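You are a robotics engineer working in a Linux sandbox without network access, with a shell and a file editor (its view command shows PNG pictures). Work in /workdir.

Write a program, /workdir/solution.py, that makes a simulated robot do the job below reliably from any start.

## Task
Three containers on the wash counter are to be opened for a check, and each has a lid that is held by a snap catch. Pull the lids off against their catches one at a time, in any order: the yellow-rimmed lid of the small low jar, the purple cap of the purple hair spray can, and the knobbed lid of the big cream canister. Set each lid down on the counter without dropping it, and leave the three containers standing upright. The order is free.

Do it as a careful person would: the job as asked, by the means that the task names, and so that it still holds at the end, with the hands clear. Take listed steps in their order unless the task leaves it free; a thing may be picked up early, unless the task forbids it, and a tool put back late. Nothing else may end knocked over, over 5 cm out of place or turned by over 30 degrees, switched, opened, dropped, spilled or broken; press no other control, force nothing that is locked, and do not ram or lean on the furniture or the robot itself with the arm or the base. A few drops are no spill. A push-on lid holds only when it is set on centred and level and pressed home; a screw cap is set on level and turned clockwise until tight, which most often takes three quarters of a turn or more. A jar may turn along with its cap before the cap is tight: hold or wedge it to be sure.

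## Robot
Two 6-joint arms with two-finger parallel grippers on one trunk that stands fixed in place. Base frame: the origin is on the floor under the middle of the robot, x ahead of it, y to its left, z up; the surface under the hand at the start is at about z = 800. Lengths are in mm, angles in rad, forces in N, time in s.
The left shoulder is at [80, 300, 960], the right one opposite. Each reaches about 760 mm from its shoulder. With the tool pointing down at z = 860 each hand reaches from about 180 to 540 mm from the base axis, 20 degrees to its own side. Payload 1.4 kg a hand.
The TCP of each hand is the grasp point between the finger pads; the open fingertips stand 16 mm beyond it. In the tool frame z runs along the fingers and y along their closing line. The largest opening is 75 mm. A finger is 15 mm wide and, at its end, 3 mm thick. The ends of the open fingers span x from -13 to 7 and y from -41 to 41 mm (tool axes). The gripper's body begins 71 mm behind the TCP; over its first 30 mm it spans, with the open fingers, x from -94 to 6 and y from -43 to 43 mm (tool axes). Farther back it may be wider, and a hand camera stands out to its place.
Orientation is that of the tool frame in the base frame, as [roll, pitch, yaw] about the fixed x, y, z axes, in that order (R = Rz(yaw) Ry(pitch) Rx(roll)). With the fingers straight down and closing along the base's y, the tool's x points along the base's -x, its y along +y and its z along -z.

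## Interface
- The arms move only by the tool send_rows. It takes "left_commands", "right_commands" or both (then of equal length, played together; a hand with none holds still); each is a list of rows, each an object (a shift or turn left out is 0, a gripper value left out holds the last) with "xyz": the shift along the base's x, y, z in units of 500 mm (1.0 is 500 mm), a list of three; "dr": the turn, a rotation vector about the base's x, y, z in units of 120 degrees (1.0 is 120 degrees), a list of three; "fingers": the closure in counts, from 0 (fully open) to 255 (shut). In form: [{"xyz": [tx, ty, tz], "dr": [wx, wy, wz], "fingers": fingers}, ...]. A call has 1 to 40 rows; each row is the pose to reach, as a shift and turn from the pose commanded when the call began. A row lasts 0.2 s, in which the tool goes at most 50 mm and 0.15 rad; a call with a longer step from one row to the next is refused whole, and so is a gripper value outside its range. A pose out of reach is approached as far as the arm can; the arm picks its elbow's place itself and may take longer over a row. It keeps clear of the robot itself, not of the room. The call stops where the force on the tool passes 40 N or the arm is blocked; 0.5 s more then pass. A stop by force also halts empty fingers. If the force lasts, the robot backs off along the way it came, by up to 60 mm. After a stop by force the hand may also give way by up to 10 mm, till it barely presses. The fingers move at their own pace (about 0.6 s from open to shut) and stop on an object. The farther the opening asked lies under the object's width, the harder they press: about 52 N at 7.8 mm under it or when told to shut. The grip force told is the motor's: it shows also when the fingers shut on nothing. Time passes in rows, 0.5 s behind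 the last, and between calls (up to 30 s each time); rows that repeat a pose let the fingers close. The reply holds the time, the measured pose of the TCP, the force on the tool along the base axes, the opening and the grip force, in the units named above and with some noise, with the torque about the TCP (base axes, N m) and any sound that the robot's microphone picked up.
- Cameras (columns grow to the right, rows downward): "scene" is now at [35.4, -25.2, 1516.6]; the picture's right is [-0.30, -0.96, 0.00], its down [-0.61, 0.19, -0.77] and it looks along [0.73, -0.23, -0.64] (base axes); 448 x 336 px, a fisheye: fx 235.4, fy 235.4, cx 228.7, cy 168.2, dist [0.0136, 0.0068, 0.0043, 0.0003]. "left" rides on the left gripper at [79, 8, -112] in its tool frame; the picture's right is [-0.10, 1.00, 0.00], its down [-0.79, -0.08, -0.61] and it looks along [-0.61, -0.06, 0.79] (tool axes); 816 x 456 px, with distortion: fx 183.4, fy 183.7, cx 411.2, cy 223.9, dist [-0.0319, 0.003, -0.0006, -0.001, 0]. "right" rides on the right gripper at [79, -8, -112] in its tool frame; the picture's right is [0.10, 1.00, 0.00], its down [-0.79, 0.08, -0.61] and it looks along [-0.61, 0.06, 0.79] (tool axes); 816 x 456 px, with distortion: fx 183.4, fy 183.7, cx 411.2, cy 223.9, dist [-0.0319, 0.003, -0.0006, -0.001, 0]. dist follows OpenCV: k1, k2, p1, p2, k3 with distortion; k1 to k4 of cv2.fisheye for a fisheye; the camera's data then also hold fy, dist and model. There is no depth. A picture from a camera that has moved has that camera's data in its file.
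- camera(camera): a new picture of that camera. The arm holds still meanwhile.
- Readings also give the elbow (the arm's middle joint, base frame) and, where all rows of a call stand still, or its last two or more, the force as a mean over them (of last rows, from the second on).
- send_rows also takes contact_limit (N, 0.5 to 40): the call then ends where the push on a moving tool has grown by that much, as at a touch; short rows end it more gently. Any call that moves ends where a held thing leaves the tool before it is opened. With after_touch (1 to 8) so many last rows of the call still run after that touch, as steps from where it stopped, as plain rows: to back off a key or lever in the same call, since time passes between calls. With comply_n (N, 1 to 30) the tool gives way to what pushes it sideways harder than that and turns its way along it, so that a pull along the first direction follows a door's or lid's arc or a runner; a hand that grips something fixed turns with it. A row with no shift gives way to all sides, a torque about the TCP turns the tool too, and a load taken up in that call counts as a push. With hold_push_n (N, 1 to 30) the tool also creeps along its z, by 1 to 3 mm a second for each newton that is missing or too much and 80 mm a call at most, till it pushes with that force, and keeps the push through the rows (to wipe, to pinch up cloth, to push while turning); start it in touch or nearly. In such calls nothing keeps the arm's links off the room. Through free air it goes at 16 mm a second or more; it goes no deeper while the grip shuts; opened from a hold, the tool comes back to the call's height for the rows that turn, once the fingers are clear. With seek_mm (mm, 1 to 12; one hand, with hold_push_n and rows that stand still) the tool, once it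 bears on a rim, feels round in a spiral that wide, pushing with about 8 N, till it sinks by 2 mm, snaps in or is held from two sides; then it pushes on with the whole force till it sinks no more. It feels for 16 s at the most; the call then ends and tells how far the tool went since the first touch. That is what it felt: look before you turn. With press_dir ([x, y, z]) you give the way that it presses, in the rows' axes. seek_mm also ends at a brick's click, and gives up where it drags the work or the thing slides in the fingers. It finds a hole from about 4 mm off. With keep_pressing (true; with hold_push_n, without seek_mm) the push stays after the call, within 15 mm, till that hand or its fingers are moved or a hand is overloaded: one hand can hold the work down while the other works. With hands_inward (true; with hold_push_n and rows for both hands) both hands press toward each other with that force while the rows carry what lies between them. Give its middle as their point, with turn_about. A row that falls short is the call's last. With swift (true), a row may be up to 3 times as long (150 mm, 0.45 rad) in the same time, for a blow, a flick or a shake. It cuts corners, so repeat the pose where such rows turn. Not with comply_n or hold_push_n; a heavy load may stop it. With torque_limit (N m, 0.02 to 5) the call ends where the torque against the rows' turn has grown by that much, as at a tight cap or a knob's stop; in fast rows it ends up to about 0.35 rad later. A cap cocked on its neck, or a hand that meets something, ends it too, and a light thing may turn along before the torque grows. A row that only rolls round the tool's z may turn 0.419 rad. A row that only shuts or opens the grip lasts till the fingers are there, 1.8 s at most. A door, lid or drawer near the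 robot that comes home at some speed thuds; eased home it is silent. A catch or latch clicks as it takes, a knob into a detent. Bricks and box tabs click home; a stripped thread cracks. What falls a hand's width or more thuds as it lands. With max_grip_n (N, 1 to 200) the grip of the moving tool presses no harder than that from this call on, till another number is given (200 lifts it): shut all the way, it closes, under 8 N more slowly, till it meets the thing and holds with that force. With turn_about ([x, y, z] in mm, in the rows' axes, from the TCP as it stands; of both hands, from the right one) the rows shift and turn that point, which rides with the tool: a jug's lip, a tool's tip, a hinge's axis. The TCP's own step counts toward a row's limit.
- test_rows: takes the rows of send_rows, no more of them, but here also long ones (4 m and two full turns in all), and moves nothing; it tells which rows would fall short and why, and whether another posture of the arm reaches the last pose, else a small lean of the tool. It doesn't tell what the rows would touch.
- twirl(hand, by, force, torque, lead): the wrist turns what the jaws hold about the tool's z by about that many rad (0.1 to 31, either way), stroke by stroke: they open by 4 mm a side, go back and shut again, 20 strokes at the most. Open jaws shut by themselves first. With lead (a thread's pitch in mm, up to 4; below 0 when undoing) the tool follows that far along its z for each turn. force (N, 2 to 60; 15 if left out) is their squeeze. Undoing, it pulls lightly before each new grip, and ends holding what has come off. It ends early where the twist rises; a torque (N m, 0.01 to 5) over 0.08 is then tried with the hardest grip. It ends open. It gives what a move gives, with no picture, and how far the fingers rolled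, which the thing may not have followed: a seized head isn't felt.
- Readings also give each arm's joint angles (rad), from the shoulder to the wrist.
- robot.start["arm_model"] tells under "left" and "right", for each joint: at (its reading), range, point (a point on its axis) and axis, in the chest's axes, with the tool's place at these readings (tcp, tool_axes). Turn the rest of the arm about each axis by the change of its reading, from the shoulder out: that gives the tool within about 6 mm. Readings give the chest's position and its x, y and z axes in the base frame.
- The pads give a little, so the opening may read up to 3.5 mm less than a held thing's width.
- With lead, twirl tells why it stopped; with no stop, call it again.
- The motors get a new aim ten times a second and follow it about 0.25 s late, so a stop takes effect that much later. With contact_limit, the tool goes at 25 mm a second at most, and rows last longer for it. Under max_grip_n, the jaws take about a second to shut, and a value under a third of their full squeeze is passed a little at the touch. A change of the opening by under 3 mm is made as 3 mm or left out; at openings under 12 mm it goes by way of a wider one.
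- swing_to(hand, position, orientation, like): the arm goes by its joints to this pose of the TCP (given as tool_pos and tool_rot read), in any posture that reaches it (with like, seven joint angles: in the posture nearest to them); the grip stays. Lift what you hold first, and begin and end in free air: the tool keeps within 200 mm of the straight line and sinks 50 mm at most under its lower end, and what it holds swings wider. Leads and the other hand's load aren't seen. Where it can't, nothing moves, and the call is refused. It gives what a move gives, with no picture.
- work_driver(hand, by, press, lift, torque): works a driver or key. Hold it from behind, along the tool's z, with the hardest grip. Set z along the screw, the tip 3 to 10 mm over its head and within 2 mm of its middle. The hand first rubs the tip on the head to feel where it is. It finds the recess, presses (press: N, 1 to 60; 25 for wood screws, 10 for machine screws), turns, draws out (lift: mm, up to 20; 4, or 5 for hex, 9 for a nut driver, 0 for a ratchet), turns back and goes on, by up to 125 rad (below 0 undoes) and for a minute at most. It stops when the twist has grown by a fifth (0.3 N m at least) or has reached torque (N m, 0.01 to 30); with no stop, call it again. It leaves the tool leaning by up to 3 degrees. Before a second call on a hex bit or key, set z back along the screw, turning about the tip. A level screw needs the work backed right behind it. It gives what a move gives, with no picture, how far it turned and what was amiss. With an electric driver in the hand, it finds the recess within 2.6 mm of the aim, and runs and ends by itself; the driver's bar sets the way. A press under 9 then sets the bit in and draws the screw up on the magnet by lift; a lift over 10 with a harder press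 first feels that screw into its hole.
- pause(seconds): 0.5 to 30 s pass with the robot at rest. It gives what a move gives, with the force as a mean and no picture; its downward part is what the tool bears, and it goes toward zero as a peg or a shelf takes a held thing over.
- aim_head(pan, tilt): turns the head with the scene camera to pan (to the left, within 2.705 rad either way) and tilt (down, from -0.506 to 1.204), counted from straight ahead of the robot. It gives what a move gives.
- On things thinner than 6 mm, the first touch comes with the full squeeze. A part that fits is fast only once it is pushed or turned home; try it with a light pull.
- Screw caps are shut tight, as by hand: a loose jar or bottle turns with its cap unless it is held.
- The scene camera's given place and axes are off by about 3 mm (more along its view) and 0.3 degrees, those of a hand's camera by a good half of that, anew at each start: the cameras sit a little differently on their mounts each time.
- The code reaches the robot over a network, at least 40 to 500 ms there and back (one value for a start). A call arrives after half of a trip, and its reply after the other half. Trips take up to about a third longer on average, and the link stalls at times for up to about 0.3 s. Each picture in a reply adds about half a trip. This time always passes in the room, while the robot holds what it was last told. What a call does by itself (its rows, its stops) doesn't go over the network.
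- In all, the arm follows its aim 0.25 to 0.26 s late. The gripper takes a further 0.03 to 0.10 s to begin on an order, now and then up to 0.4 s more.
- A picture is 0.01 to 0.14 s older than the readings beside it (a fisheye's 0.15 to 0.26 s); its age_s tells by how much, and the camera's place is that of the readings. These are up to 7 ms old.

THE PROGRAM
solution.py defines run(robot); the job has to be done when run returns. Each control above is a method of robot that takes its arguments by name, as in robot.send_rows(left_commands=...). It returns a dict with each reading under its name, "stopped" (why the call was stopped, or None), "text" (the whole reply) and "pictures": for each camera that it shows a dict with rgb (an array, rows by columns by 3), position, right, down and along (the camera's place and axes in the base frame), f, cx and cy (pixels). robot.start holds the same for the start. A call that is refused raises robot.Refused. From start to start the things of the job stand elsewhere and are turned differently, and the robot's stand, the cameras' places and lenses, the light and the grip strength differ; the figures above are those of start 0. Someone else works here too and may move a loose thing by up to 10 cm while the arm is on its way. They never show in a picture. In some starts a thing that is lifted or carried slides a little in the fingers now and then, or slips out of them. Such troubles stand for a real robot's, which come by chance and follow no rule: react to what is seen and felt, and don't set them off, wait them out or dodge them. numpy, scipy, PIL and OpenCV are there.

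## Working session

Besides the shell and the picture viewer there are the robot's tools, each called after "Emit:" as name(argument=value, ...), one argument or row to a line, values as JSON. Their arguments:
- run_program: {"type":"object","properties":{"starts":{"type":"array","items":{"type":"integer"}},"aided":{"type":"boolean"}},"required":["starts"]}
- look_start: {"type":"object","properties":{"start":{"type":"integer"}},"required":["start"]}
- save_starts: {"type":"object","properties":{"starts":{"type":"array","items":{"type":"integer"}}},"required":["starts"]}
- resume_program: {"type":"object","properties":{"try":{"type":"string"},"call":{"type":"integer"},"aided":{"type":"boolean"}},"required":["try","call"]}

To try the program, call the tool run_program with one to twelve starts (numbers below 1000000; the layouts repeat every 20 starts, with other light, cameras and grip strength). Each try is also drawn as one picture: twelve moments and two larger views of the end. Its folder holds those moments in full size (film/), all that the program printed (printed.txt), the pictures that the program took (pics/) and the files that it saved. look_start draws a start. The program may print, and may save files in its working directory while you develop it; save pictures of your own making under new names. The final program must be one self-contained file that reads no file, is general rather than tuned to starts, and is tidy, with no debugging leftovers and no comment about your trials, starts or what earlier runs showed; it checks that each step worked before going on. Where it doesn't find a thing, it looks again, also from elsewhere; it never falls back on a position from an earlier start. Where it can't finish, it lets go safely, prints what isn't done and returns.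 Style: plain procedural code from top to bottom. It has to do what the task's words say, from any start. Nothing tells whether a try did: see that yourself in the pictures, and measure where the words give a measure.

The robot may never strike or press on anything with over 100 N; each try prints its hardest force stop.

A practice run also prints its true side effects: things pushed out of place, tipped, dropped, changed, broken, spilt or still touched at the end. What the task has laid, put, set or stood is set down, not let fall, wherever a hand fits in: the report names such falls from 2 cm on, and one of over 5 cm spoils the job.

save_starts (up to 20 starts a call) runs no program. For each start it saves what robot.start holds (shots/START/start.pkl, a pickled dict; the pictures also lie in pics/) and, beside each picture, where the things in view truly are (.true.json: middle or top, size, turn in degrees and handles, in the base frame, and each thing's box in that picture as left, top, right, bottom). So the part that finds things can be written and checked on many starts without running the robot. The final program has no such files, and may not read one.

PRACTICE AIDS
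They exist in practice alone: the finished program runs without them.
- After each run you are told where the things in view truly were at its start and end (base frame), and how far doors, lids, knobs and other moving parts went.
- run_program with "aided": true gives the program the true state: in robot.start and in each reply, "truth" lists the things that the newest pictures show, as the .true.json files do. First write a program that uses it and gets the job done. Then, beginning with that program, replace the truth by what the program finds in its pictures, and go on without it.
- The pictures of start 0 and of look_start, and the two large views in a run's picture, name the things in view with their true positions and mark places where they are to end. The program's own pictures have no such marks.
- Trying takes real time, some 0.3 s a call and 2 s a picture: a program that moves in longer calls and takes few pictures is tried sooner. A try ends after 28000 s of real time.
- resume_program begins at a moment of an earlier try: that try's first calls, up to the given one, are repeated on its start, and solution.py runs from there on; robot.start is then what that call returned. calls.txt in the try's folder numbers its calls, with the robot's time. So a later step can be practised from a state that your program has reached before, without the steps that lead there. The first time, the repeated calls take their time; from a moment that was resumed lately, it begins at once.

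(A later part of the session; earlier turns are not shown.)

View /workdir/tile0.png

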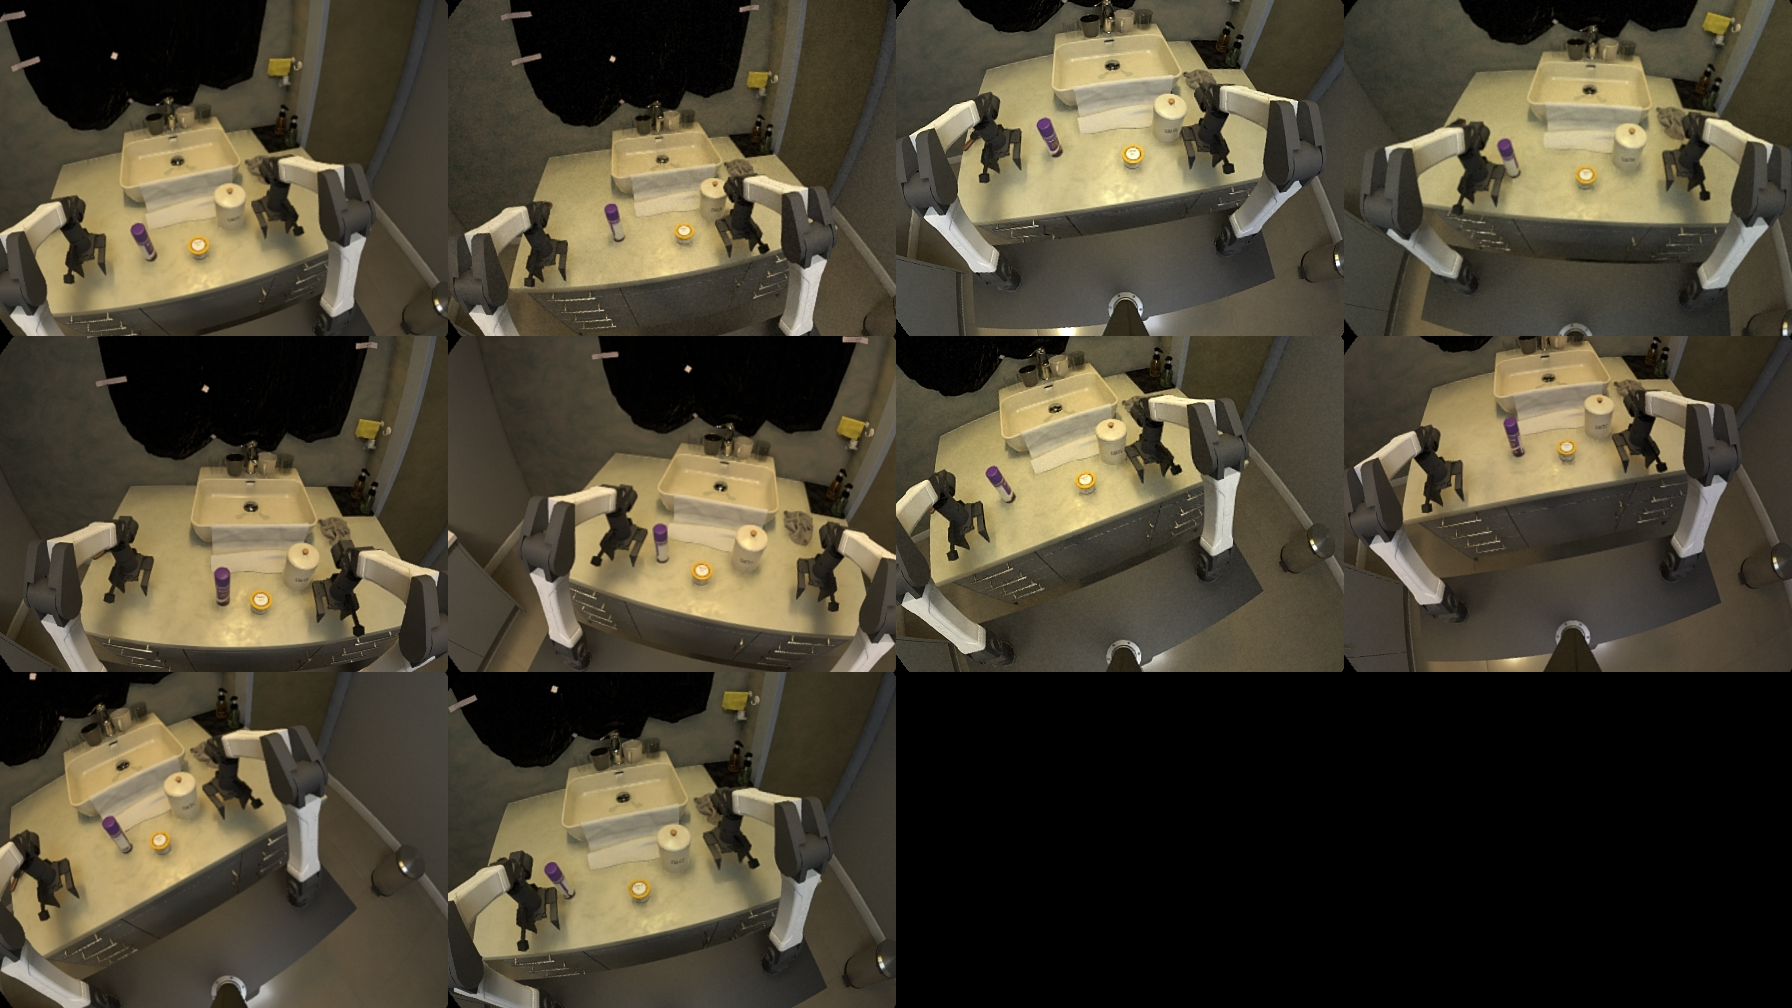

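```bash
cd /workdir; python3 -c "
import pickle,cv2,numpy as np
d=pickle.load(open('shots/0/start.pkl','rb'))['pictures']
a=cv2.resize(d['scene']['rgb'][150:290,110:290],None,fx=5,fy=5,interpolation=cv2.INTER_CUBIC)
cv2.imwrite('a.png',a[:,:,::-1])
b=np.vstack([d['left']['rgb'],d['right']['rgb']])
b=(255*(b/255.)**0.6).astype(np.uint8)
cv2.imwrite('b.png',cv2.resize(b,None,fx=1.5,fy=1.5,interpolation=cv2.INTER_CUBIC)[:,:,::-1])
"
```

```text
(no output)
```

View /workdir/a.png

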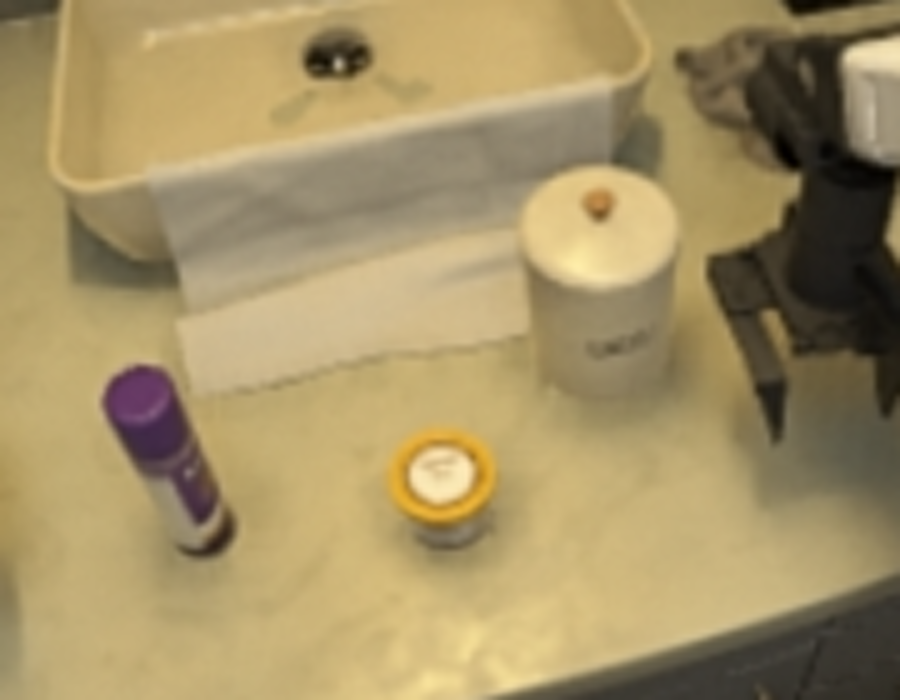

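View /workdir/b.png

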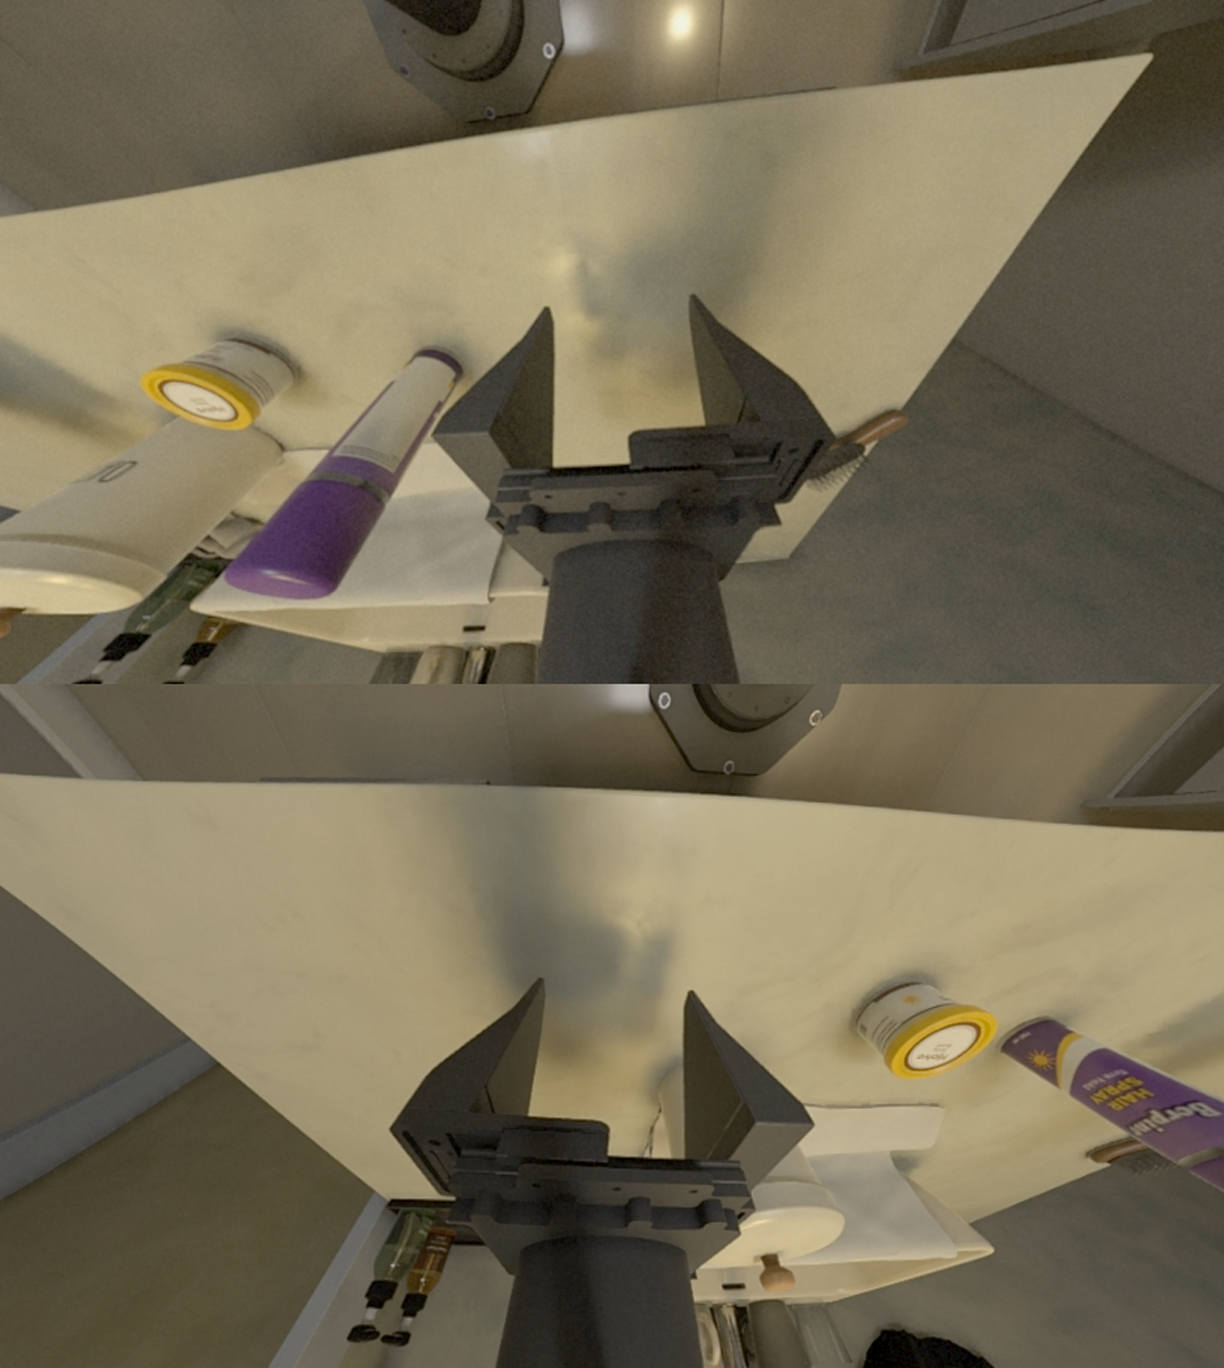

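```bash
cd /workdir; cat > lib.py <<'E'
import numpy as np, cv2, pickle, time
from scipy.spatial.transform import Rotation as Rot
np.set_printoptions(precision=1,suppress=True,linewidth=160)
def unit(v): v=np.asarray(v,float); return v/np.linalg.norm(v)
def rv(v): return Rot.from_rotvec(v).as_matrix()
def lg(R): return Rot.from_matrix(R).as_rotvec()
def pose(r,h): return np.array(r[h+'_tool_pos'],float), Rot.from_euler('xyz',r[h+'_tool_rot']).as_matrix()
DOWN=np.diag([-1.,1,-1])
def hand_R(head,tilt,roll=0):
    # head: azimuth of pointing, tilt: from straight down, towards head
    return rv([0,0,head])@rv([0,-tilt,0])@DOWN@rv([0,0,roll])
def fk(m,q,frames=False):
    R=np.eye(3);t=np.zeros(3);fr=[]
    for a,p,ax,qq in zip(m['at'],m['point'],m['axis'],q):
        p=np.array(p);ax=np.array(ax)
        fr.append((R@p+t+[0,0,960],R@ax))
        if np.linalg.norm(ax)<.5: continue
        Q=rv(unit(ax)*(qq-a)); t=R@(p-Q@p)+t; R=R@Q
    out=R@np.array(m['tcp'])+t+[0,0,960], R@np.array(m['tool_axes']).T
    return (out+(fr,)) if frames else out
def ik(m,p,R,q0=None):
    q=np.array(m['at'] if q0 is None else q0,float)
    rg=np.array(m['range'])
    for it in range(100):
        pp,RR,fr=fk(m,q,True)
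        e=np.r_[p-pp,200*lg(R@RR.T)]
        if np.linalg.norm(e)<.05: break
        J=np.array([np.r_[np.cross(a,pp-o),200*a] for o,a in fr]).T
        dq=J.T@np.linalg.solve(J@J.T+25*np.eye(6),e)
        dq*=min(1,.3/np.abs(dq).max())
        q=np.clip(q+dq,rg[:,0],rg[:,1])
    return q,np.linalg.norm(e)
def project(c,P):
    P=np.atleast_2d(P)-c['position']
    X=P@np.array([c['right'],c['down'],c['along']]).T
    return proj_cam(c,X)
def proj_cam(c,X):
    d=c['dist']
    if c['model']=='fisheye':
        r=np.hypot(X[:,0],X[:,1]);th=np.arctan2(r,X[:,2])
        k=th*(1+d[0]*th**2+d[1]*th**4+d[2]*th**6+d[3]*th**8)/np.maximum(r,1e-9)
        u,v=X[:,0]*k,X[:,1]*k
    else:
        x,y=X[:,0]/X[:,2],X[:,1]/X[:,2];r2=x*x+y*y
        k=1+d[0]*r2+d[1]*r2**2+d[4]*r2**3
        u=x*k+2*d[2]*x*y+d[3]*(r2+2*x*x);v=y*k+d[2]*(r2+2*y*y)+2*d[3]*x*y
    return np.c_[c['f']*u+c['cx'],c['fy']*v+c['cy']]
class Rig:
    def __init__(s,robot):
        s.robot=robot;s.r=robot.start;s.log=[];s.n=0
    def keep(s,r,tag=''):
        s.r=r;s.log.append((tag,r));return r
    def show(s,h,tag=''):
        r=s.r
        print(tag,'t',r['t'],h,np.array(r[h+'_tool_pos']),np.round(r[h+'_tool_rot'],3).tolist(),'F',np.array(r[h+'_force']),'T',r[h+'_wrist_torque'],'gap',r[h+'_finger_gap'],'gf',r[h+'_grip_force'],'stop',r['stopped'],[l for l in r['text'].split('\n') if 'sound' in l or 'heard' in l])
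    def rows(s,dp,dr,n,fingers=None,hold=0):
        out=[]
        for i in list(range(1,n+1))+[n]*hold:
            row={'xyz':(np.asarray(dp,float)*i/n/500).tolist(),'dr':(np.asarray(dr,float)*i/n/np.radians(120)).tolist()}
            if fingers is not None: row['fingers']=fingers
            out.append(row)
        return out
    def shift(s,h,dp,dr=(0,0,0),step=30,fingers=None,hold=0,tag='',**kw):
        n=int(max(1,np.ceil(np.linalg.norm(dp)/step),np.ceil(np.linalg.norm(dr)/.12)))
        return s.keep(s.robot.send_rows(**{h+'_commands':s.rows(dp,dr,n,fingers,hold)},**kw),tag)
    def goto(s,h,p,R=None,**kw):
        p0,R0=pose(s.r,h)
        return s.shift(h,np.array(p)-p0,np.zeros(3) if R is None else lg(R@R0.T),**kw)
    def cam(s,c,tag=''):
        return s.keep(s.robot.camera(camera=c),tag)
    def save(s):
        pickle.dump(s.log,open('log.pkl','wb'))
E
cat > solution.py <<'E'
import sys
sys.path.insert(0,'/workdir')
from lib import *
def run(robot):
    g=Rig(robot)
    import os; print(os.getcwd())
    print(robot.start.keys())
    T=robot.start['truth']
    knob=np.array([t for t in T if t['name']=='lid' and 'handles' in t][0]['handles'][0])
    try:
        h='right'
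        g.shift(h,[0,0,150]);g.show(h,'up');print(g.r['text']);print(g.r.keys(),g.r['pictures'].keys())
        head=np.arctan2(knob[1]+300,knob[0]-60)
        R=hand_R(head,np.radians(45))
        tgt=knob-R[:,2]*70
        for i in range(3):
            g.goto(h,tgt,R);g.show(h,f'pre {tgt}')
        g.cam(h);print(g.r['text']);print(g.r.keys(),g.r['pictures'].keys());print(g.r['truth'])
        g.cam('scene')
        for i in range(2):
            g.goto(h,knob,R,step=10);g.show(h,f'at {knob}')
        g.cam(h)
        g.shift(h,[0,0,0],fingers=255,hold=4);g.show(h,'grip')
        g.cam(h)
        for i in range(10):
            g.shift(h,[0,0,4],step=2,hold=2);g.show(h,'lift')
            g.cam(h if i%2 else 'scene')
            print([(t['name'],t['centre'],t['tilt']) for t in g.r['truth'] if t['name'] in('lid','canister')])
    finally:
        g.save()
E
```

```text
(no output)
```

Emit:
run_program(
  starts=[0],
  aided=true,
)

```text
start 0: the program crashed; ended at 6 s after 6 calls; force stops 0; side effects: none; picture: runs/003_start0/film.png
truly, at the start (base frame, mm): body butter jar middle [450.0, -50.0, 825.0], turned -90.0 degrees; hair spray can middle [477.0, 119.0, 877.0], turned -12.0 degrees; canister middle [557.0, -192.0, 869.0], turned -91.0 degrees; lid middle [554.0, -190.0, 945.0], turned -91.0 degrees; lid middle [477.0, 119.0, 944.0], turned -12.0 degrees; lid middle [450.0, -50.0, 848.0], turned -90.0 degrees; top left vanity drawer middle [550.0, 410.0, 678.0], slid to 0.0 (shut 0.0, open 465.0); top right vanity drawer middle [550.0, -504.0, 678.0], slid to 0.0 (shut 0.0, open 465.0); towel middle [697.0, -65.0, 841.0], its own corners [[591.0, 117.0, 806.0], [584.0, -242.0, 814.0], [806.0, -245.0, 834.0], [806.0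, 120.0, 832.0]], 45% lying open; second left vanity drawer middle [550.0, 410.0, 547.0], slid to 0.0 (shut 0.0, open 465.0); hairbrush middle [676.0, 563.0, 820.0], turned -42.0 degrees; cleaning cloth middle [785.0, -432.0, 815.0], its own corners [[728.0, -424.0, 822.0], [812.0, -446.0, 834.0], [846.0, -363.0, 804.0], [765.0, -357.0, 813.0]], 41% lying open; second right vanity drawer middle [550.0, -504.0, 547.0], slid to 0.0 (shut 0.0, open 465.0)
truly, at the end (base frame, mm): body butter jar middle [450.0, -50.0, 825.0], turned -90.0 degrees; hair spray can middle [477.0, 119.0, 877.0], turned -12.0 degrees; canister middle [557.0, -192.0, 869.0], turned -91.0 degrees; lid middle [554.0, -190.0, 945.0], turned -91.0 degrees; lid middle [477.0, 119.0, 944.0], turned -12.0 degrees; lid middle [450.0, -50.0, 848.0], turned -90.0 degrees; top left vanity drawer middle [550.0, 410.0, 678.0], slid to 0.0 (shut 0.0, open 465.0); towel middle [697.0, -65.0, 841.0], its own corners [[591.0, 117.0, 806.0], [584.0, -242.0, 814.0], [806.0, -245.0, 834.0], [806.0, 120.0, 832.0]], 45% lying open; second left vanity drawer middle [550.0, 410.0, 547.0], slid to 0.0 (shut 0.0, open 465.0); hairbrush middle [676.0, 563.0, 820.0], turned -42.0 degrees; cleaning cloth middle [785.0, -432.0, 815.0], its own corners [[728.0, -424.0, 822.0], [812.0, -446.0, 834.0], [846.0, -363.0, 804.0], [765.0, -357.0, 813.0]], 41% lying open
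truly, parts that move: top left vanity drawer slides from 0 (shut) to 465 (open) mm: 0 at the start, 0 to 0 on the way, 0 at the end; top right vanity drawer slides from 0 (shut) to 465 (open) mm: 0 at the start, 0 to 0 on the way, 0 at the end; second left vanity drawer slides from 0 (shut) to 465 (open) mm: 0 at the start, 0 to 0 on the way, 0 at the end; second right vanity drawer slides from 0 (shut) to 465 (open) mm: 0 at the start, 0 to 0 on the way, 0 at the end
12.0, 'tilt': 0, 'foot_top_z': [800.0, 954.0]}, {'name': 'canister', 'centre': [557.0, -192.0, 869.0], 'size': [106.0, 106.0, 135.0], 'yaw': -91.0, 'tilt': 2, 'foot_top_z': [799.0, 940.0]}, {'name': 'lid', 'centre': [554.0, -190.0, 945.0], 'size': [112.0, 112.0, 44.0], 'yaw': -91.0, 'tilt': 2, 'foot_top_z': [920.0, 970.0], 'handles': [[554.0, -190.0, 962.0]]}, {'name': 'lid', 'centre': [477.0, 119.0, 944.0], 'size': [48.0, 48.0, 43.0], 'yaw': -12.0, 'tilt': 0, 'foot_top_z': [923.0, 966.0]}, {'name': 'lid', 'centre': [450.0, -50.0, 848.0], 'size': [72.0, 72.0, 10.0], 'yaw': -90.0, 'tilt': 0, 'foot_top_z': [843.0, 853.0]}, {'name': 'top left vanity drawer', 'centre': [550.0, 410.0, 678.0], 'handles': [[307.0, 410.0, 692.0]], 'moves': 'slides', 'axis': [-1.0, 0.0, 0.0], 'now': 0.0, 'shut_open': [0.0, 465.0]}, {'name': 'towel', 'centre': [697.0, -65.0, 841.0], 'corners': [[806.0, -245.0, 834.0], [806.0, 120.0, 832.0], [591.0, 117.0, 806.0], [584.0, -242.0, 814.0]], 'top_z': 927.0, 'own_corners': [[591.0, 117.0, 806.0], [584.0, -242.0, 814.0], [806.0, -245.0, 834.0], [806.0, 120.0, 832.0]], 'lies_open': 0.45}, {'name': 'second left vanity drawer', 'centre': [550.0, 410.0, 547.0], 'handles': [[307.0, 410.0, 561.0]], 'moves': 'slides', 'axis': [-1.0, 0.0, 0.0], 'now': 0.0, 'shut_open': [0.0, 465.0]}, {'name': 'hairbrush',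 'centre': [676.0, 563.0, 820.0], 'size': [159.0, 66.0, 40.0], 'yaw': -42.0, 'tilt': 3, 'foot_top_z': [798.0, 842.0], 'handles': [[640.0, 594.0, 809.0]]}, {'name': 'cleaning cloth', 'centre': [785.0, -432.0, 815.0], 'corners': [[858.0, -364.0, 817.0], [699.0, -387.0, 804.0], [683.0, -457.0, 813.0], [858.0, -501.0, 805.0]], 'top_z': 843.0, 'own_corners': [[728.0, -424.0, 822.0], [812.0, -446.0, 834.0], [846.0, -363.0, 804.0], [765.0, -357.0, 813.0]], 'lies_open': 0.41}]
Traceback (most recent call last):
  File "solution.py", line 21, in run
    g.goto(h,knob,R,step=10);g.show(h,f'at {knob}')
    ~~~~~~^^^^^^^^^^^^^^^^^^
  File "/workdir/lib.py", line 67, in goto
    p0,R0=pose(s.r,h)
          ~~~~^^^^^^^
  File "/workdir/lib.py", line 7, in pose
    def pose(r,h): return np.array(r[h+'_tool_pos'],float), Rot.from_euler('xyz',r[h+'_tool_rot']).as_matrix()
                                   ~^^^^^^^^^^^^^^^
KeyError: 'right_tool_pos'
```

```bash
cd /workdir; ls -R runs/003_start0; cut -c1-900 runs/003_start0/printed.txt; cat runs/003_start0/calls.txt | cut -c1-300
```

```text
runs/003_start0:
calls.txt
film
film.png
log.pkl
pics
printed.txt
solution.py

runs/003_start0/film:
00_0s.png
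01_0s.png
02_5s.png
03_5s.png
04_5s.png
05_5s.png
06_6s.png
07_6s.png
08_6s.png
09_6s.png
10_6s.png
11_6s.png

runs/003_start0/pics:
000_left.json
000_left.png
000_right.json
000_right.png
000_scene.json
000_scene.png
006_right.json
006_right.png
007_scene.json
007_scene.png
/workdir/runs/003_start0
dict_keys(['stopped', 'text', 't', 'left_tool_pos', 'left_tool_rot', 'left_force', 'left_wrist_torque', 'left_finger_gap', 'left_grip_force', 'left_joint angles', 'left_elbow', 'right_tool_pos', 'right_tool_rot', 'right_force', 'right_wrist_torque', 'right_finger_gap', 'right_grip_force', 'right_joint angles', 'right_elbow', 'chest position', 'chest axes', 'head pan, tilt', 'truth', 'pictures', 'arm_model'])
up t 1.6 right [ 398.9 -299.2 1010.8] [-3.135, 0.012, -3.131] F [-3.8  0.4 -1.9] T [-0.01, -0.05, 0.02] gap 75.0 gf 0.0 stop None []
t: 1.6
left_tool_pos: [399.3, 297.2, 885.6]
left_tool_rot: [-3.136, 0.009, 3.133]
left_force: [-0.3, -0.2, -0.1]
left_wrist_torque: [0.03, -0.02, 0.03]
left_finger_gap: 75.0
left_grip_force: 0.1
left_joint angles: [0.005, 0.466, 0.0, 1.625, 1.042, 1.566, -0.003]
left_elbow: [197.8, 299.3, 1196.1]
right_tool_pos: [398.9, -299.2, 1010.8]
right_tool_rot: [-3.135, 0.012, -3.131]
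right_force: [-3.8, 0.4, -1.9]
right_wrist_torque: [-0.01, -0.05, 0.02]
right_finger_gap: 75.0
right_grip_force: 0.0
right_joint angles: [0.005, 0.445, 0.0, 1.154, 1.532, 1.576, -0.005]
right_elbow: [194.0, -298.9, 1198.3]
right hand out of reach, approached as far as the arm can: row 5 (row 5: joint 4 at its end (1 is at the shoulder); short by 27.0 mm and 0.0 rad)
right joints allow a turn about the tool's z of: [2.094, -2.094]
chest position: [-0.1, 0.0, 960.1]
chest axes: [[1.0, 0.0, 0.0], [0.0, 1.0, 0.0], [0.0, 0.0, 1.0]]
head pan, tilt: [-0.3, 0.695]
dict_keys(['stopped', 'text', 't', 'left_tool_pos', 'left_tool_rot', 'left_force', 'left_wrist_torque', 'left_finger_gap', 'left_grip_force', 'left_joint angles', 'left_elbow', 'right_tool_pos', 'right_tool_rot', 'right_force', 'right_wrist_torque', 'right_finger_gap', 'right_grip_force', 'right_joint angles', 'right_elbow', 'right hand out of reach, approached as far as the arm can', "right joints allow a turn about the tool's z of", 'chest position', 'chest axes', 'head pan, tilt', 'truth', 'pictures']) dict_keys([])
pre [ 505.7 -200.8 1011.5] t 3.7 right [ 506.3 -202.5 1006.2] [3.135, 0.764, -2.93] F [ 2.9  0.  -1. ] T [0.07, 0.03, 0.03] gap 75.0 gf 0.0 stop None []
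pre [ 505.7 -200.8 1011.5] t 4.6 right [ 506.3 -200.5 1010.5] [-3.141, 0.787, -2.92] F [ 3.9  0.  -0.4] T [0.07, -0.05, 0.06] gap 75.0 gf 0.1 stop None []
pre [ 505.7 -200.8 1011.5] t 5.5 right [ 506.1 -200.9 1011.3] [3.141, 0.789, -2.92] F [4.9 0.3 1.2] T [0.01, 0.0, -0.02] gap 75.0 gf 0.1 stop None []
taken
dict_keys(['stopped', 'text', 'taken', 'truth', 'pictures']) dict_keys(['right'])
[{'name': 'body butter jar', 'centre': [450.0, -50.0, 825.0], 'size': [64.0, 64.0, 49.0], 'yaw': -90.0, 'tilt': 0, 'foot_top_z': [800.0, 849.0]}, {'name': 'hair spray can', 'centre': [477.0, 119.0, 877.0], 'size': [48.0, 48.0, 154.0], 'yaw': -12.0, 'tilt': 0, 'foot_top_z': [800.0, 954.0]}, {'name': 'canister', 'centre': [557.0, -192.0, 869.0], 'size': [106.0, 106.0, 135.0], 'yaw': -91.0, 'tilt': 2, 'foot_top_z': [799.0, 940.0]}, {'name': 'lid', 'centre': [554.0, -190.0, 945.0], 'size': [112.0, 112.0, 44.0], 'yaw': -91.0, 'tilt': 2, 'foot_top_z': [920.0, 970.0], 'handles': [[554.0, -190.0, 962.0]]}, {'name': 'lid', 'centre': [477.0, 119.0, 944.0], 'size': [48.0, 48.0, 43.0], 'yaw': -12.0, 'tilt': 0, 'foot_top_z': [923.0, 966.0]}, {'name': 'lid', 'centre': [450.0, -50.0, 848.0], 'size': [72.0, 72.0, 10.0], 'yaw': -90.0, 'tilt': 0, 'foot_top_z': [843.0, 853.0]}, {'name': 'top left vanity dr
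Traceback (most recent call last):
  File "solution.py", line 21, in run
    g.goto(h,knob,R,step=10);g.show(h,f'at {knob}')
    ~~~~~~^^^^^^^^^^^^^^^^^^
  File "/workdir/lib.py", line 67, in goto
    p0,R0=pose(s.r,h)
          ~~~~^^^^^^^
  File "/workdir/lib.py", line 7, in pose
    def pose(r,h): return np.array(r[h+'_tool_pos'],float), Rot.from_euler('xyz',r[h+'_tool_rot']).as_matrix()
                                   ~^^^^^^^^^^^^^^^
KeyError: 'right_tool_pos'
1 1.6 s send_rows
2 3.7 s send_rows
3 4.6 s send_rows
4 5.5 s send_rows
5 5.6 s camera
6 5.8 s camera
```

```bash
cd /workdir; python3 - <<'E'
s=open('lib.py').read()
s=s.replace("        return s.keep(s.robot.camera(camera=c),tag)","        r=s.robot.camera(camera=c);s.truth=r.get('truth');s.log.append((tag or 'cam',{**s.r,**r}));return r['pictures'][c]\n    def tr(s,names=('lid','canister','body butter jar','hair spray can')):\n        print('   truth',[(t['name'][:4],t['centre'],t['tilt']) for t in s.truth if t['name'] in names])")
s=s.replace("s.r=r;s.log","s.r=r;s.truth=r.get('truth');s.log")
s=s.replace("[l for l in r['text'].split('\\n') if 'sound' in l or 'heard' in l]","[l for l in r['text'].split('\\n') if not l.startswith(('t:','left_','right_','chest','head pan','left joints','right joints'))]")
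open('lib.py','w').write(s)
E
cat > solution.py <<'E'
import sys
sys.path.insert(0,'/workdir')
from lib import *
def run(robot):
    g=Rig(robot)
    T=robot.start['truth']
    knob=np.array([t for t in T if t['name']=='lid' and 'handles' in t][0]['handles'][0])
    try:
        h='right'
        g.keep(robot.pause(seconds=0.5))
        head=np.arctan2(knob[1]+300,knob[0]-60)
        R=hand_R(head,np.radians(45))
        g.cam(h)
        for i in range(2):
            g.goto(h,knob,R,step=10);g.show(h,f'at {knob}')
        g.cam(h)
        g.shift(h,[0,0,0],fingers=255,hold=4);g.show(h,'grip')
        g.cam(h)
        for i in range(10):
            g.shift(h,[0,0,4],step=2,hold=2);g.show(h,'lift')
            g.cam(h if i%2 else 'scene');g.tr(('lid','canister'))
    finally:
        g.save()
E
```

```text
(no output)
```

Emit:
resume_program(
  try="003_start0",
  call=6,
  aided=true,
)

```text
start 0: the program ran to its end; ended at 29 s after 27 calls; force stops 0; side effects: none; picture: runs/004_start0/film.png
truly, at the start (base frame, mm): body butter jar middle [450.0, -50.0, 825.0], turned -90.0 degrees; hair spray can middle [477.0, 119.0, 877.0], turned -12.0 degrees; canister middle [557.0, -192.0, 869.0], turned -91.0 degrees; lid middle [554.0, -190.0, 945.0], turned -91.0 degrees; lid middle [477.0, 119.0, 944.0], turned -12.0 degrees; lid middle [450.0, -50.0, 848.0], turned -90.0 degrees; top left vanity drawer middle [550.0, 410.0, 678.0], slid to 0.0 (shut 0.0, open 465.0); top right vanity drawer middle [550.0, -504.0, 678.0], slid to 0.0 (shut 0.0, open 465.0); towel middle [697.0, -65.0, 841.0], its own corners [[591.0, 117.0, 806.0], [584.0, -242.0, 814.0], [806.0, -245.0, 834.0], [806.0, 120.0, 832.0]], 45% lying open; second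 left vanity drawer middle [550.0, 410.0, 547.0], slid to 0.0 (shut 0.0, open 465.0); hairbrush middle [676.0, 563.0, 820.0], turned -42.0 degrees; cleaning cloth middle [785.0, -432.0, 815.0], its own corners [[728.0, -424.0, 822.0], [812.0, -446.0, 834.0], [846.0, -363.0, 804.0], [765.0, -357.0, 813.0]], 41% lying open; second right vanity drawer middle [550.0, -504.0, 547.0], slid to 0.0 (shut 0.0, open 465.0)
truly, at the end (base frame, mm): body butter jar middle [450.0, -50.0, 825.0], turned -90.0 degrees; hair spray can middle [477.0, 119.0, 877.0], turned -12.0 degrees; canister middle [555.0, -191.0, 869.0], turned -92.0 degrees; lid middle [552.0, -191.0, 945.0], turned -92.0 degrees; lid middle [477.0, 119.0, 944.0], turned -12.0 degrees; lid middle [450.0, -50.0, 848.0], turned -90.0 degrees; towel middle [697.0, -65.0, 841.0], its own corners [[591.0, 117.0, 806.0], [581.0, -241.0, 814.0], [806.0, -245.0, 834.0], [806.0, 120.0, 832.0]], 45% lying open; top left vanity drawer middle [550.0, 410.0, 678.0], slid to 0.0 (shut 0.0, open 465.0); cleaning cloth middle [785.0, -432.0, 815.0], its own corners [[728.0, -424.0, 822.0], [812.0, -446.0, 834.0], [846.0, -363.0, 804.0], [765.0, -357.0, 813.0]], 41% lying open; second left vanity drawer middle [550.0, 410.0, 547.0], slid to 0.0 (shut 0.0, open 465.0); hairbrush middle [676.0, 563.0, 820.0], turned -42.0 degrees; pop-up plug middle [940.0, -50.0, 839.0], slid to -0.0 (shut 0.0, open 11.0)
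truly, parts that move: top left vanity drawer slides from 0 (shut) to 465 (open) mm: 0 at the start, 0 to 0 on the way, 0 at the end; top right vanity drawer slides from 0 (shut) to 465 (open) mm: 0 at the start, 0 to 0 on the way, 0 at the end; second left vanity drawer slides from 0 (shut) to 465 (open) mm: 0 at the start, 0 to 0 on the way, 0 at the end; second right vanity drawer slides from 0 (shut) to 465 (open) mm: 0 at the start, 0 to 0 on the way, 0 at the end; pop-up plug slides from 0 (shut) to 11 (open) mm: -0 at the start, -0 to -0 on the way, -0 at the end
 [0.04, 0.0, -0.02] gap 0.0 gf 39.8 stop None []
   truth [('cani', [555.0, -191.0, 869.0], 2), ('lid', [552.0, -191.0, 945.0], 2), ('lid', [477.0, 119.0, 944.0], 0), ('lid', [450.0, -50.0, 848.0], 0)]
lift t 16.9 right [ 565.1 -188.7  979.1] [-3.129, 0.834, -2.92] F [-1.5 -0.7 -1.9] T [0.03, -0.08, 0.02] gap 0.0 gf 40.1 stop None []
   truth [('cani', [555.0, -191.0, 869.0], 2), ('lid', [552.0, -191.0, 945.0], 2), ('lid', [477.0, 119.0, 944.0], 0), ('lid', [450.0, -50.0, 848.0], 0)]
lift t 18.6 right [ 565.4 -189.   982.5] [-3.129, 0.833, -2.92] F [-0.6  0.3 -1.6] T [0.0, -0.05, 0.0] gap 0.0 gf 39.9 stop None []
   truth [('cani', [555.0, -191.0, 869.0], 2), ('lid', [552.0, -191.0, 945.0], 2), ('lid', [477.0, 119.0, 944.0], 0), ('lid', [450.0, -50.0, 848.0], 0)]
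lift t 20.5 right [ 565.9 -188.2  986.5] [-3.129, 0.834, -2.92] F [-2.5 -0.7 -2.4] T [0.01, -0.06, 0.01] gap 0.0 gf 40.3 stop None []
   truth [('cani', [555.0, -191.0, 869.0], 2), ('lid', [552.0, -191.0, 945.0], 2), ('lid', [477.0, 119.0, 944.0], 0), ('lid', [450.0, -50.0, 848.0], 0)]
lift t 22.2 right [ 565.8 -188.4  990.5] [-3.129, 0.833, -2.92] F [-1.3 -0.6 -1.8] T [0.01, -0.07, -0.02] gap 0.0 gf 39.9 stop None []
   truth [('cani', [555.0, -191.0, 869.0], 2), ('lid', [552.0, -191.0, 945.0], 2), ('lid', [477.0, 119.0, 944.0], 0), ('lid', [450.0, -50.0, 848.0], 0)]
lift t 24.0 right [ 565.6 -188.7  992.3] [-3.129, 0.829, -2.92] F [-2.2 -1.  -3. ] T [-0.04, -0.01, -0.01] gap 0.0 gf 39.6 stop None []
   truth [('cani', [555.0, -191.0, 869.0], 2), ('lid', [552.0, -191.0, 945.0], 2), ('lid', [477.0, 119.0, 944.0], 0), ('lid', [450.0, -50.0, 848.0], 0)]
lift t 25.7 right [ 565.2 -189.1  996.1] [-3.129, 0.827, -2.92] F [-0.8  0.2 -2.4] T [0.01, -0.06, -0.03] gap 0.0 gf 40.1 stop None []
   truth [('cani', [555.0, -191.0, 869.0], 2), ('lid', [552.0, -191.0, 945.0], 2), ('lid', [477.0, 119.0, 944.0], 0), ('lid', [450.0, -50.0, 848.0], 0)]
lift t 27.4 right [ 565.1 -188.6  999.2] [-3.129, 0.827, -2.92] F [-0.4  0.1 -1.4] T [0.0, -0.09, 0.01] gap 0.0 gf 40.1 stop None []
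   truth [('cani', [555.0, -191.0, 869.0], 2), ('lid', [552.0, -191.0, 945.0], 2), ('lid', [477.0, 119.0, 944.0], 0), ('lid', [450.0, -50.0, 848.0], 0)]
lift t 29.1 right [ 565.3 -188.3 1003.1] [-3.129, 0.826, -2.92] F [-0.1  0.3 -2.4] T [-0.02, -0.07, 0.02] gap 0.0 gf 40.0 stop None []
   truth [('cani', [555.0, -191.0, 869.0], 2), ('lid', [552.0, -191.0, 945.0], 2), ('lid', [477.0, 119.0, 944.0], 0), ('lid', [450.0, -50.0, 848.0], 0)]
```

```bash
cd /workdir; head -8 runs/004_start0/printed.txt | cut -c1-300; ls runs/004_start0/pics runs/004_start0/film; cat > mont.py <<'E'
import sys,cv2,numpy as np
# mont.py out cols scale files...
out,cols,sc=sys.argv[1],int(sys.argv[2]),float(sys.argv[3])
ims=[]
for f in sys.argv[4:]:
    a=cv2.imread(f);a=(255*(a/255.)**0.7).astype(np.uint8)
    a=cv2.resize(a,None,fx=sc,fy=sc,interpolation=cv2.INTER_CUBIC if sc>1 else cv2.INTER_AREA)
    cv2.putText(a,'/'.join(f.split('/')[-3::2]),(4,14),0,.5,(0,255,0),1);ims.append(a)
H=max(a.shape[0] for a in ims);W=max(a.shape[1] for a in ims)
ims=[cv2.copyMakeBorder(a,0,H-a.shape[0],0,W-a.shape[1],0) for a in ims]
while len(ims)%cols: ims.append(ims[0]*0)
cv2.imwrite(out,np.vstack([np.hstack(ims[i:i+cols]) for i in range(0,len(ims),cols)]))
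E
python3 mont.py a.png 2 1 $(ls runs/004_start0/pics/*right.png | head -6)
```

```text
at [ 554. -190.  962.] t 9.4 right [ 547.7 -189.7  966.5] [-3.136, 0.789, -2.92] F [-4.9 -2.3 -0.8] T [-0.03, 0.07, 0.06] gap 75.0 gf 0.1 stop None []
at [ 554. -190.  962.] t 10.2 right [ 556.9 -188.7  966. ] [3.142, 0.8, -2.923] F [-5.5 -1.6 -0.7] T [0.0, -0.01, -0.01] gap 75.0 gf 0.0 stop None []
grip t 11.8 right [ 565.8 -188.1  973.1] [-3.131, 0.841, -2.92] F [-0.7 -0.7  0.5] T [-0.02, 0.02, 0.0] gap 0.0 gf 40.0 stop stopped in row 3 (right hand): the held thing left the tool; the commanded pose is now the measured one ['stopped in row 3 (right hand): the held thing left the tool; the comm
lift t 13.5 right [ 565.7 -188.   973.7] [-3.129, 0.843, -2.92] F [-1.9 -0.5 -1.6] T [0.04, -0.08, -0.01] gap 0.0 gf 39.9 stop None []
   truth [('cani', [555.0, -191.0, 869.0], 2), ('lid', [552.0, -191.0, 945.0], 2), ('lid', [477.0, 119.0, 944.0], 0), ('lid', [450.0, -50.0, 848.0], 0)]
lift t 15.2 right [ 564.5 -189.   975.9] [-3.129, 0.834, -2.92] F [-1.  -0.6 -1.9] T [0.04, 0.0, -0.02] gap 0.0 gf 39.8 stop None []
   truth [('cani', [555.0, -191.0, 869.0], 2), ('lid', [552.0, -191.0, 945.0], 2), ('lid', [477.0, 119.0, 944.0], 0), ('lid', [450.0, -50.0, 848.0], 0)]
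lift t 16.9 right [ 565.1 -188.7  979.1] [-3.129, 0.834, -2.92] F [-1.5 -0.7 -1.9] T [0.03, -0.08, 0.02] gap 0.0 gf 40.1 stop None []
runs/004_start0/film:
00_0s.png
01_5s.png
02_6s.png
03_6s.png
04_12s.png
05_14s.png
06_17s.png
07_21s.png
08_24s.png
09_24s.png
10_28s.png
11_29s.png

runs/004_start0/pics:
008_scene.json
008_scene.png
010_right.json
010_right.png
013_right.json
013_right.png
016_right.json
016_right.png
018_scene.json
018_scene.png
020_right.json
020_right.png
022_scene.json
022_scene.png
024_right.json
024_right.png
026_scene.json
026_scene.png
028_right.json
028_right.png
030_scene.json
030_scene.png
032_right.json
032_right.png
034_scene.json
034_scene.png
036_right.json
036_right.png
```

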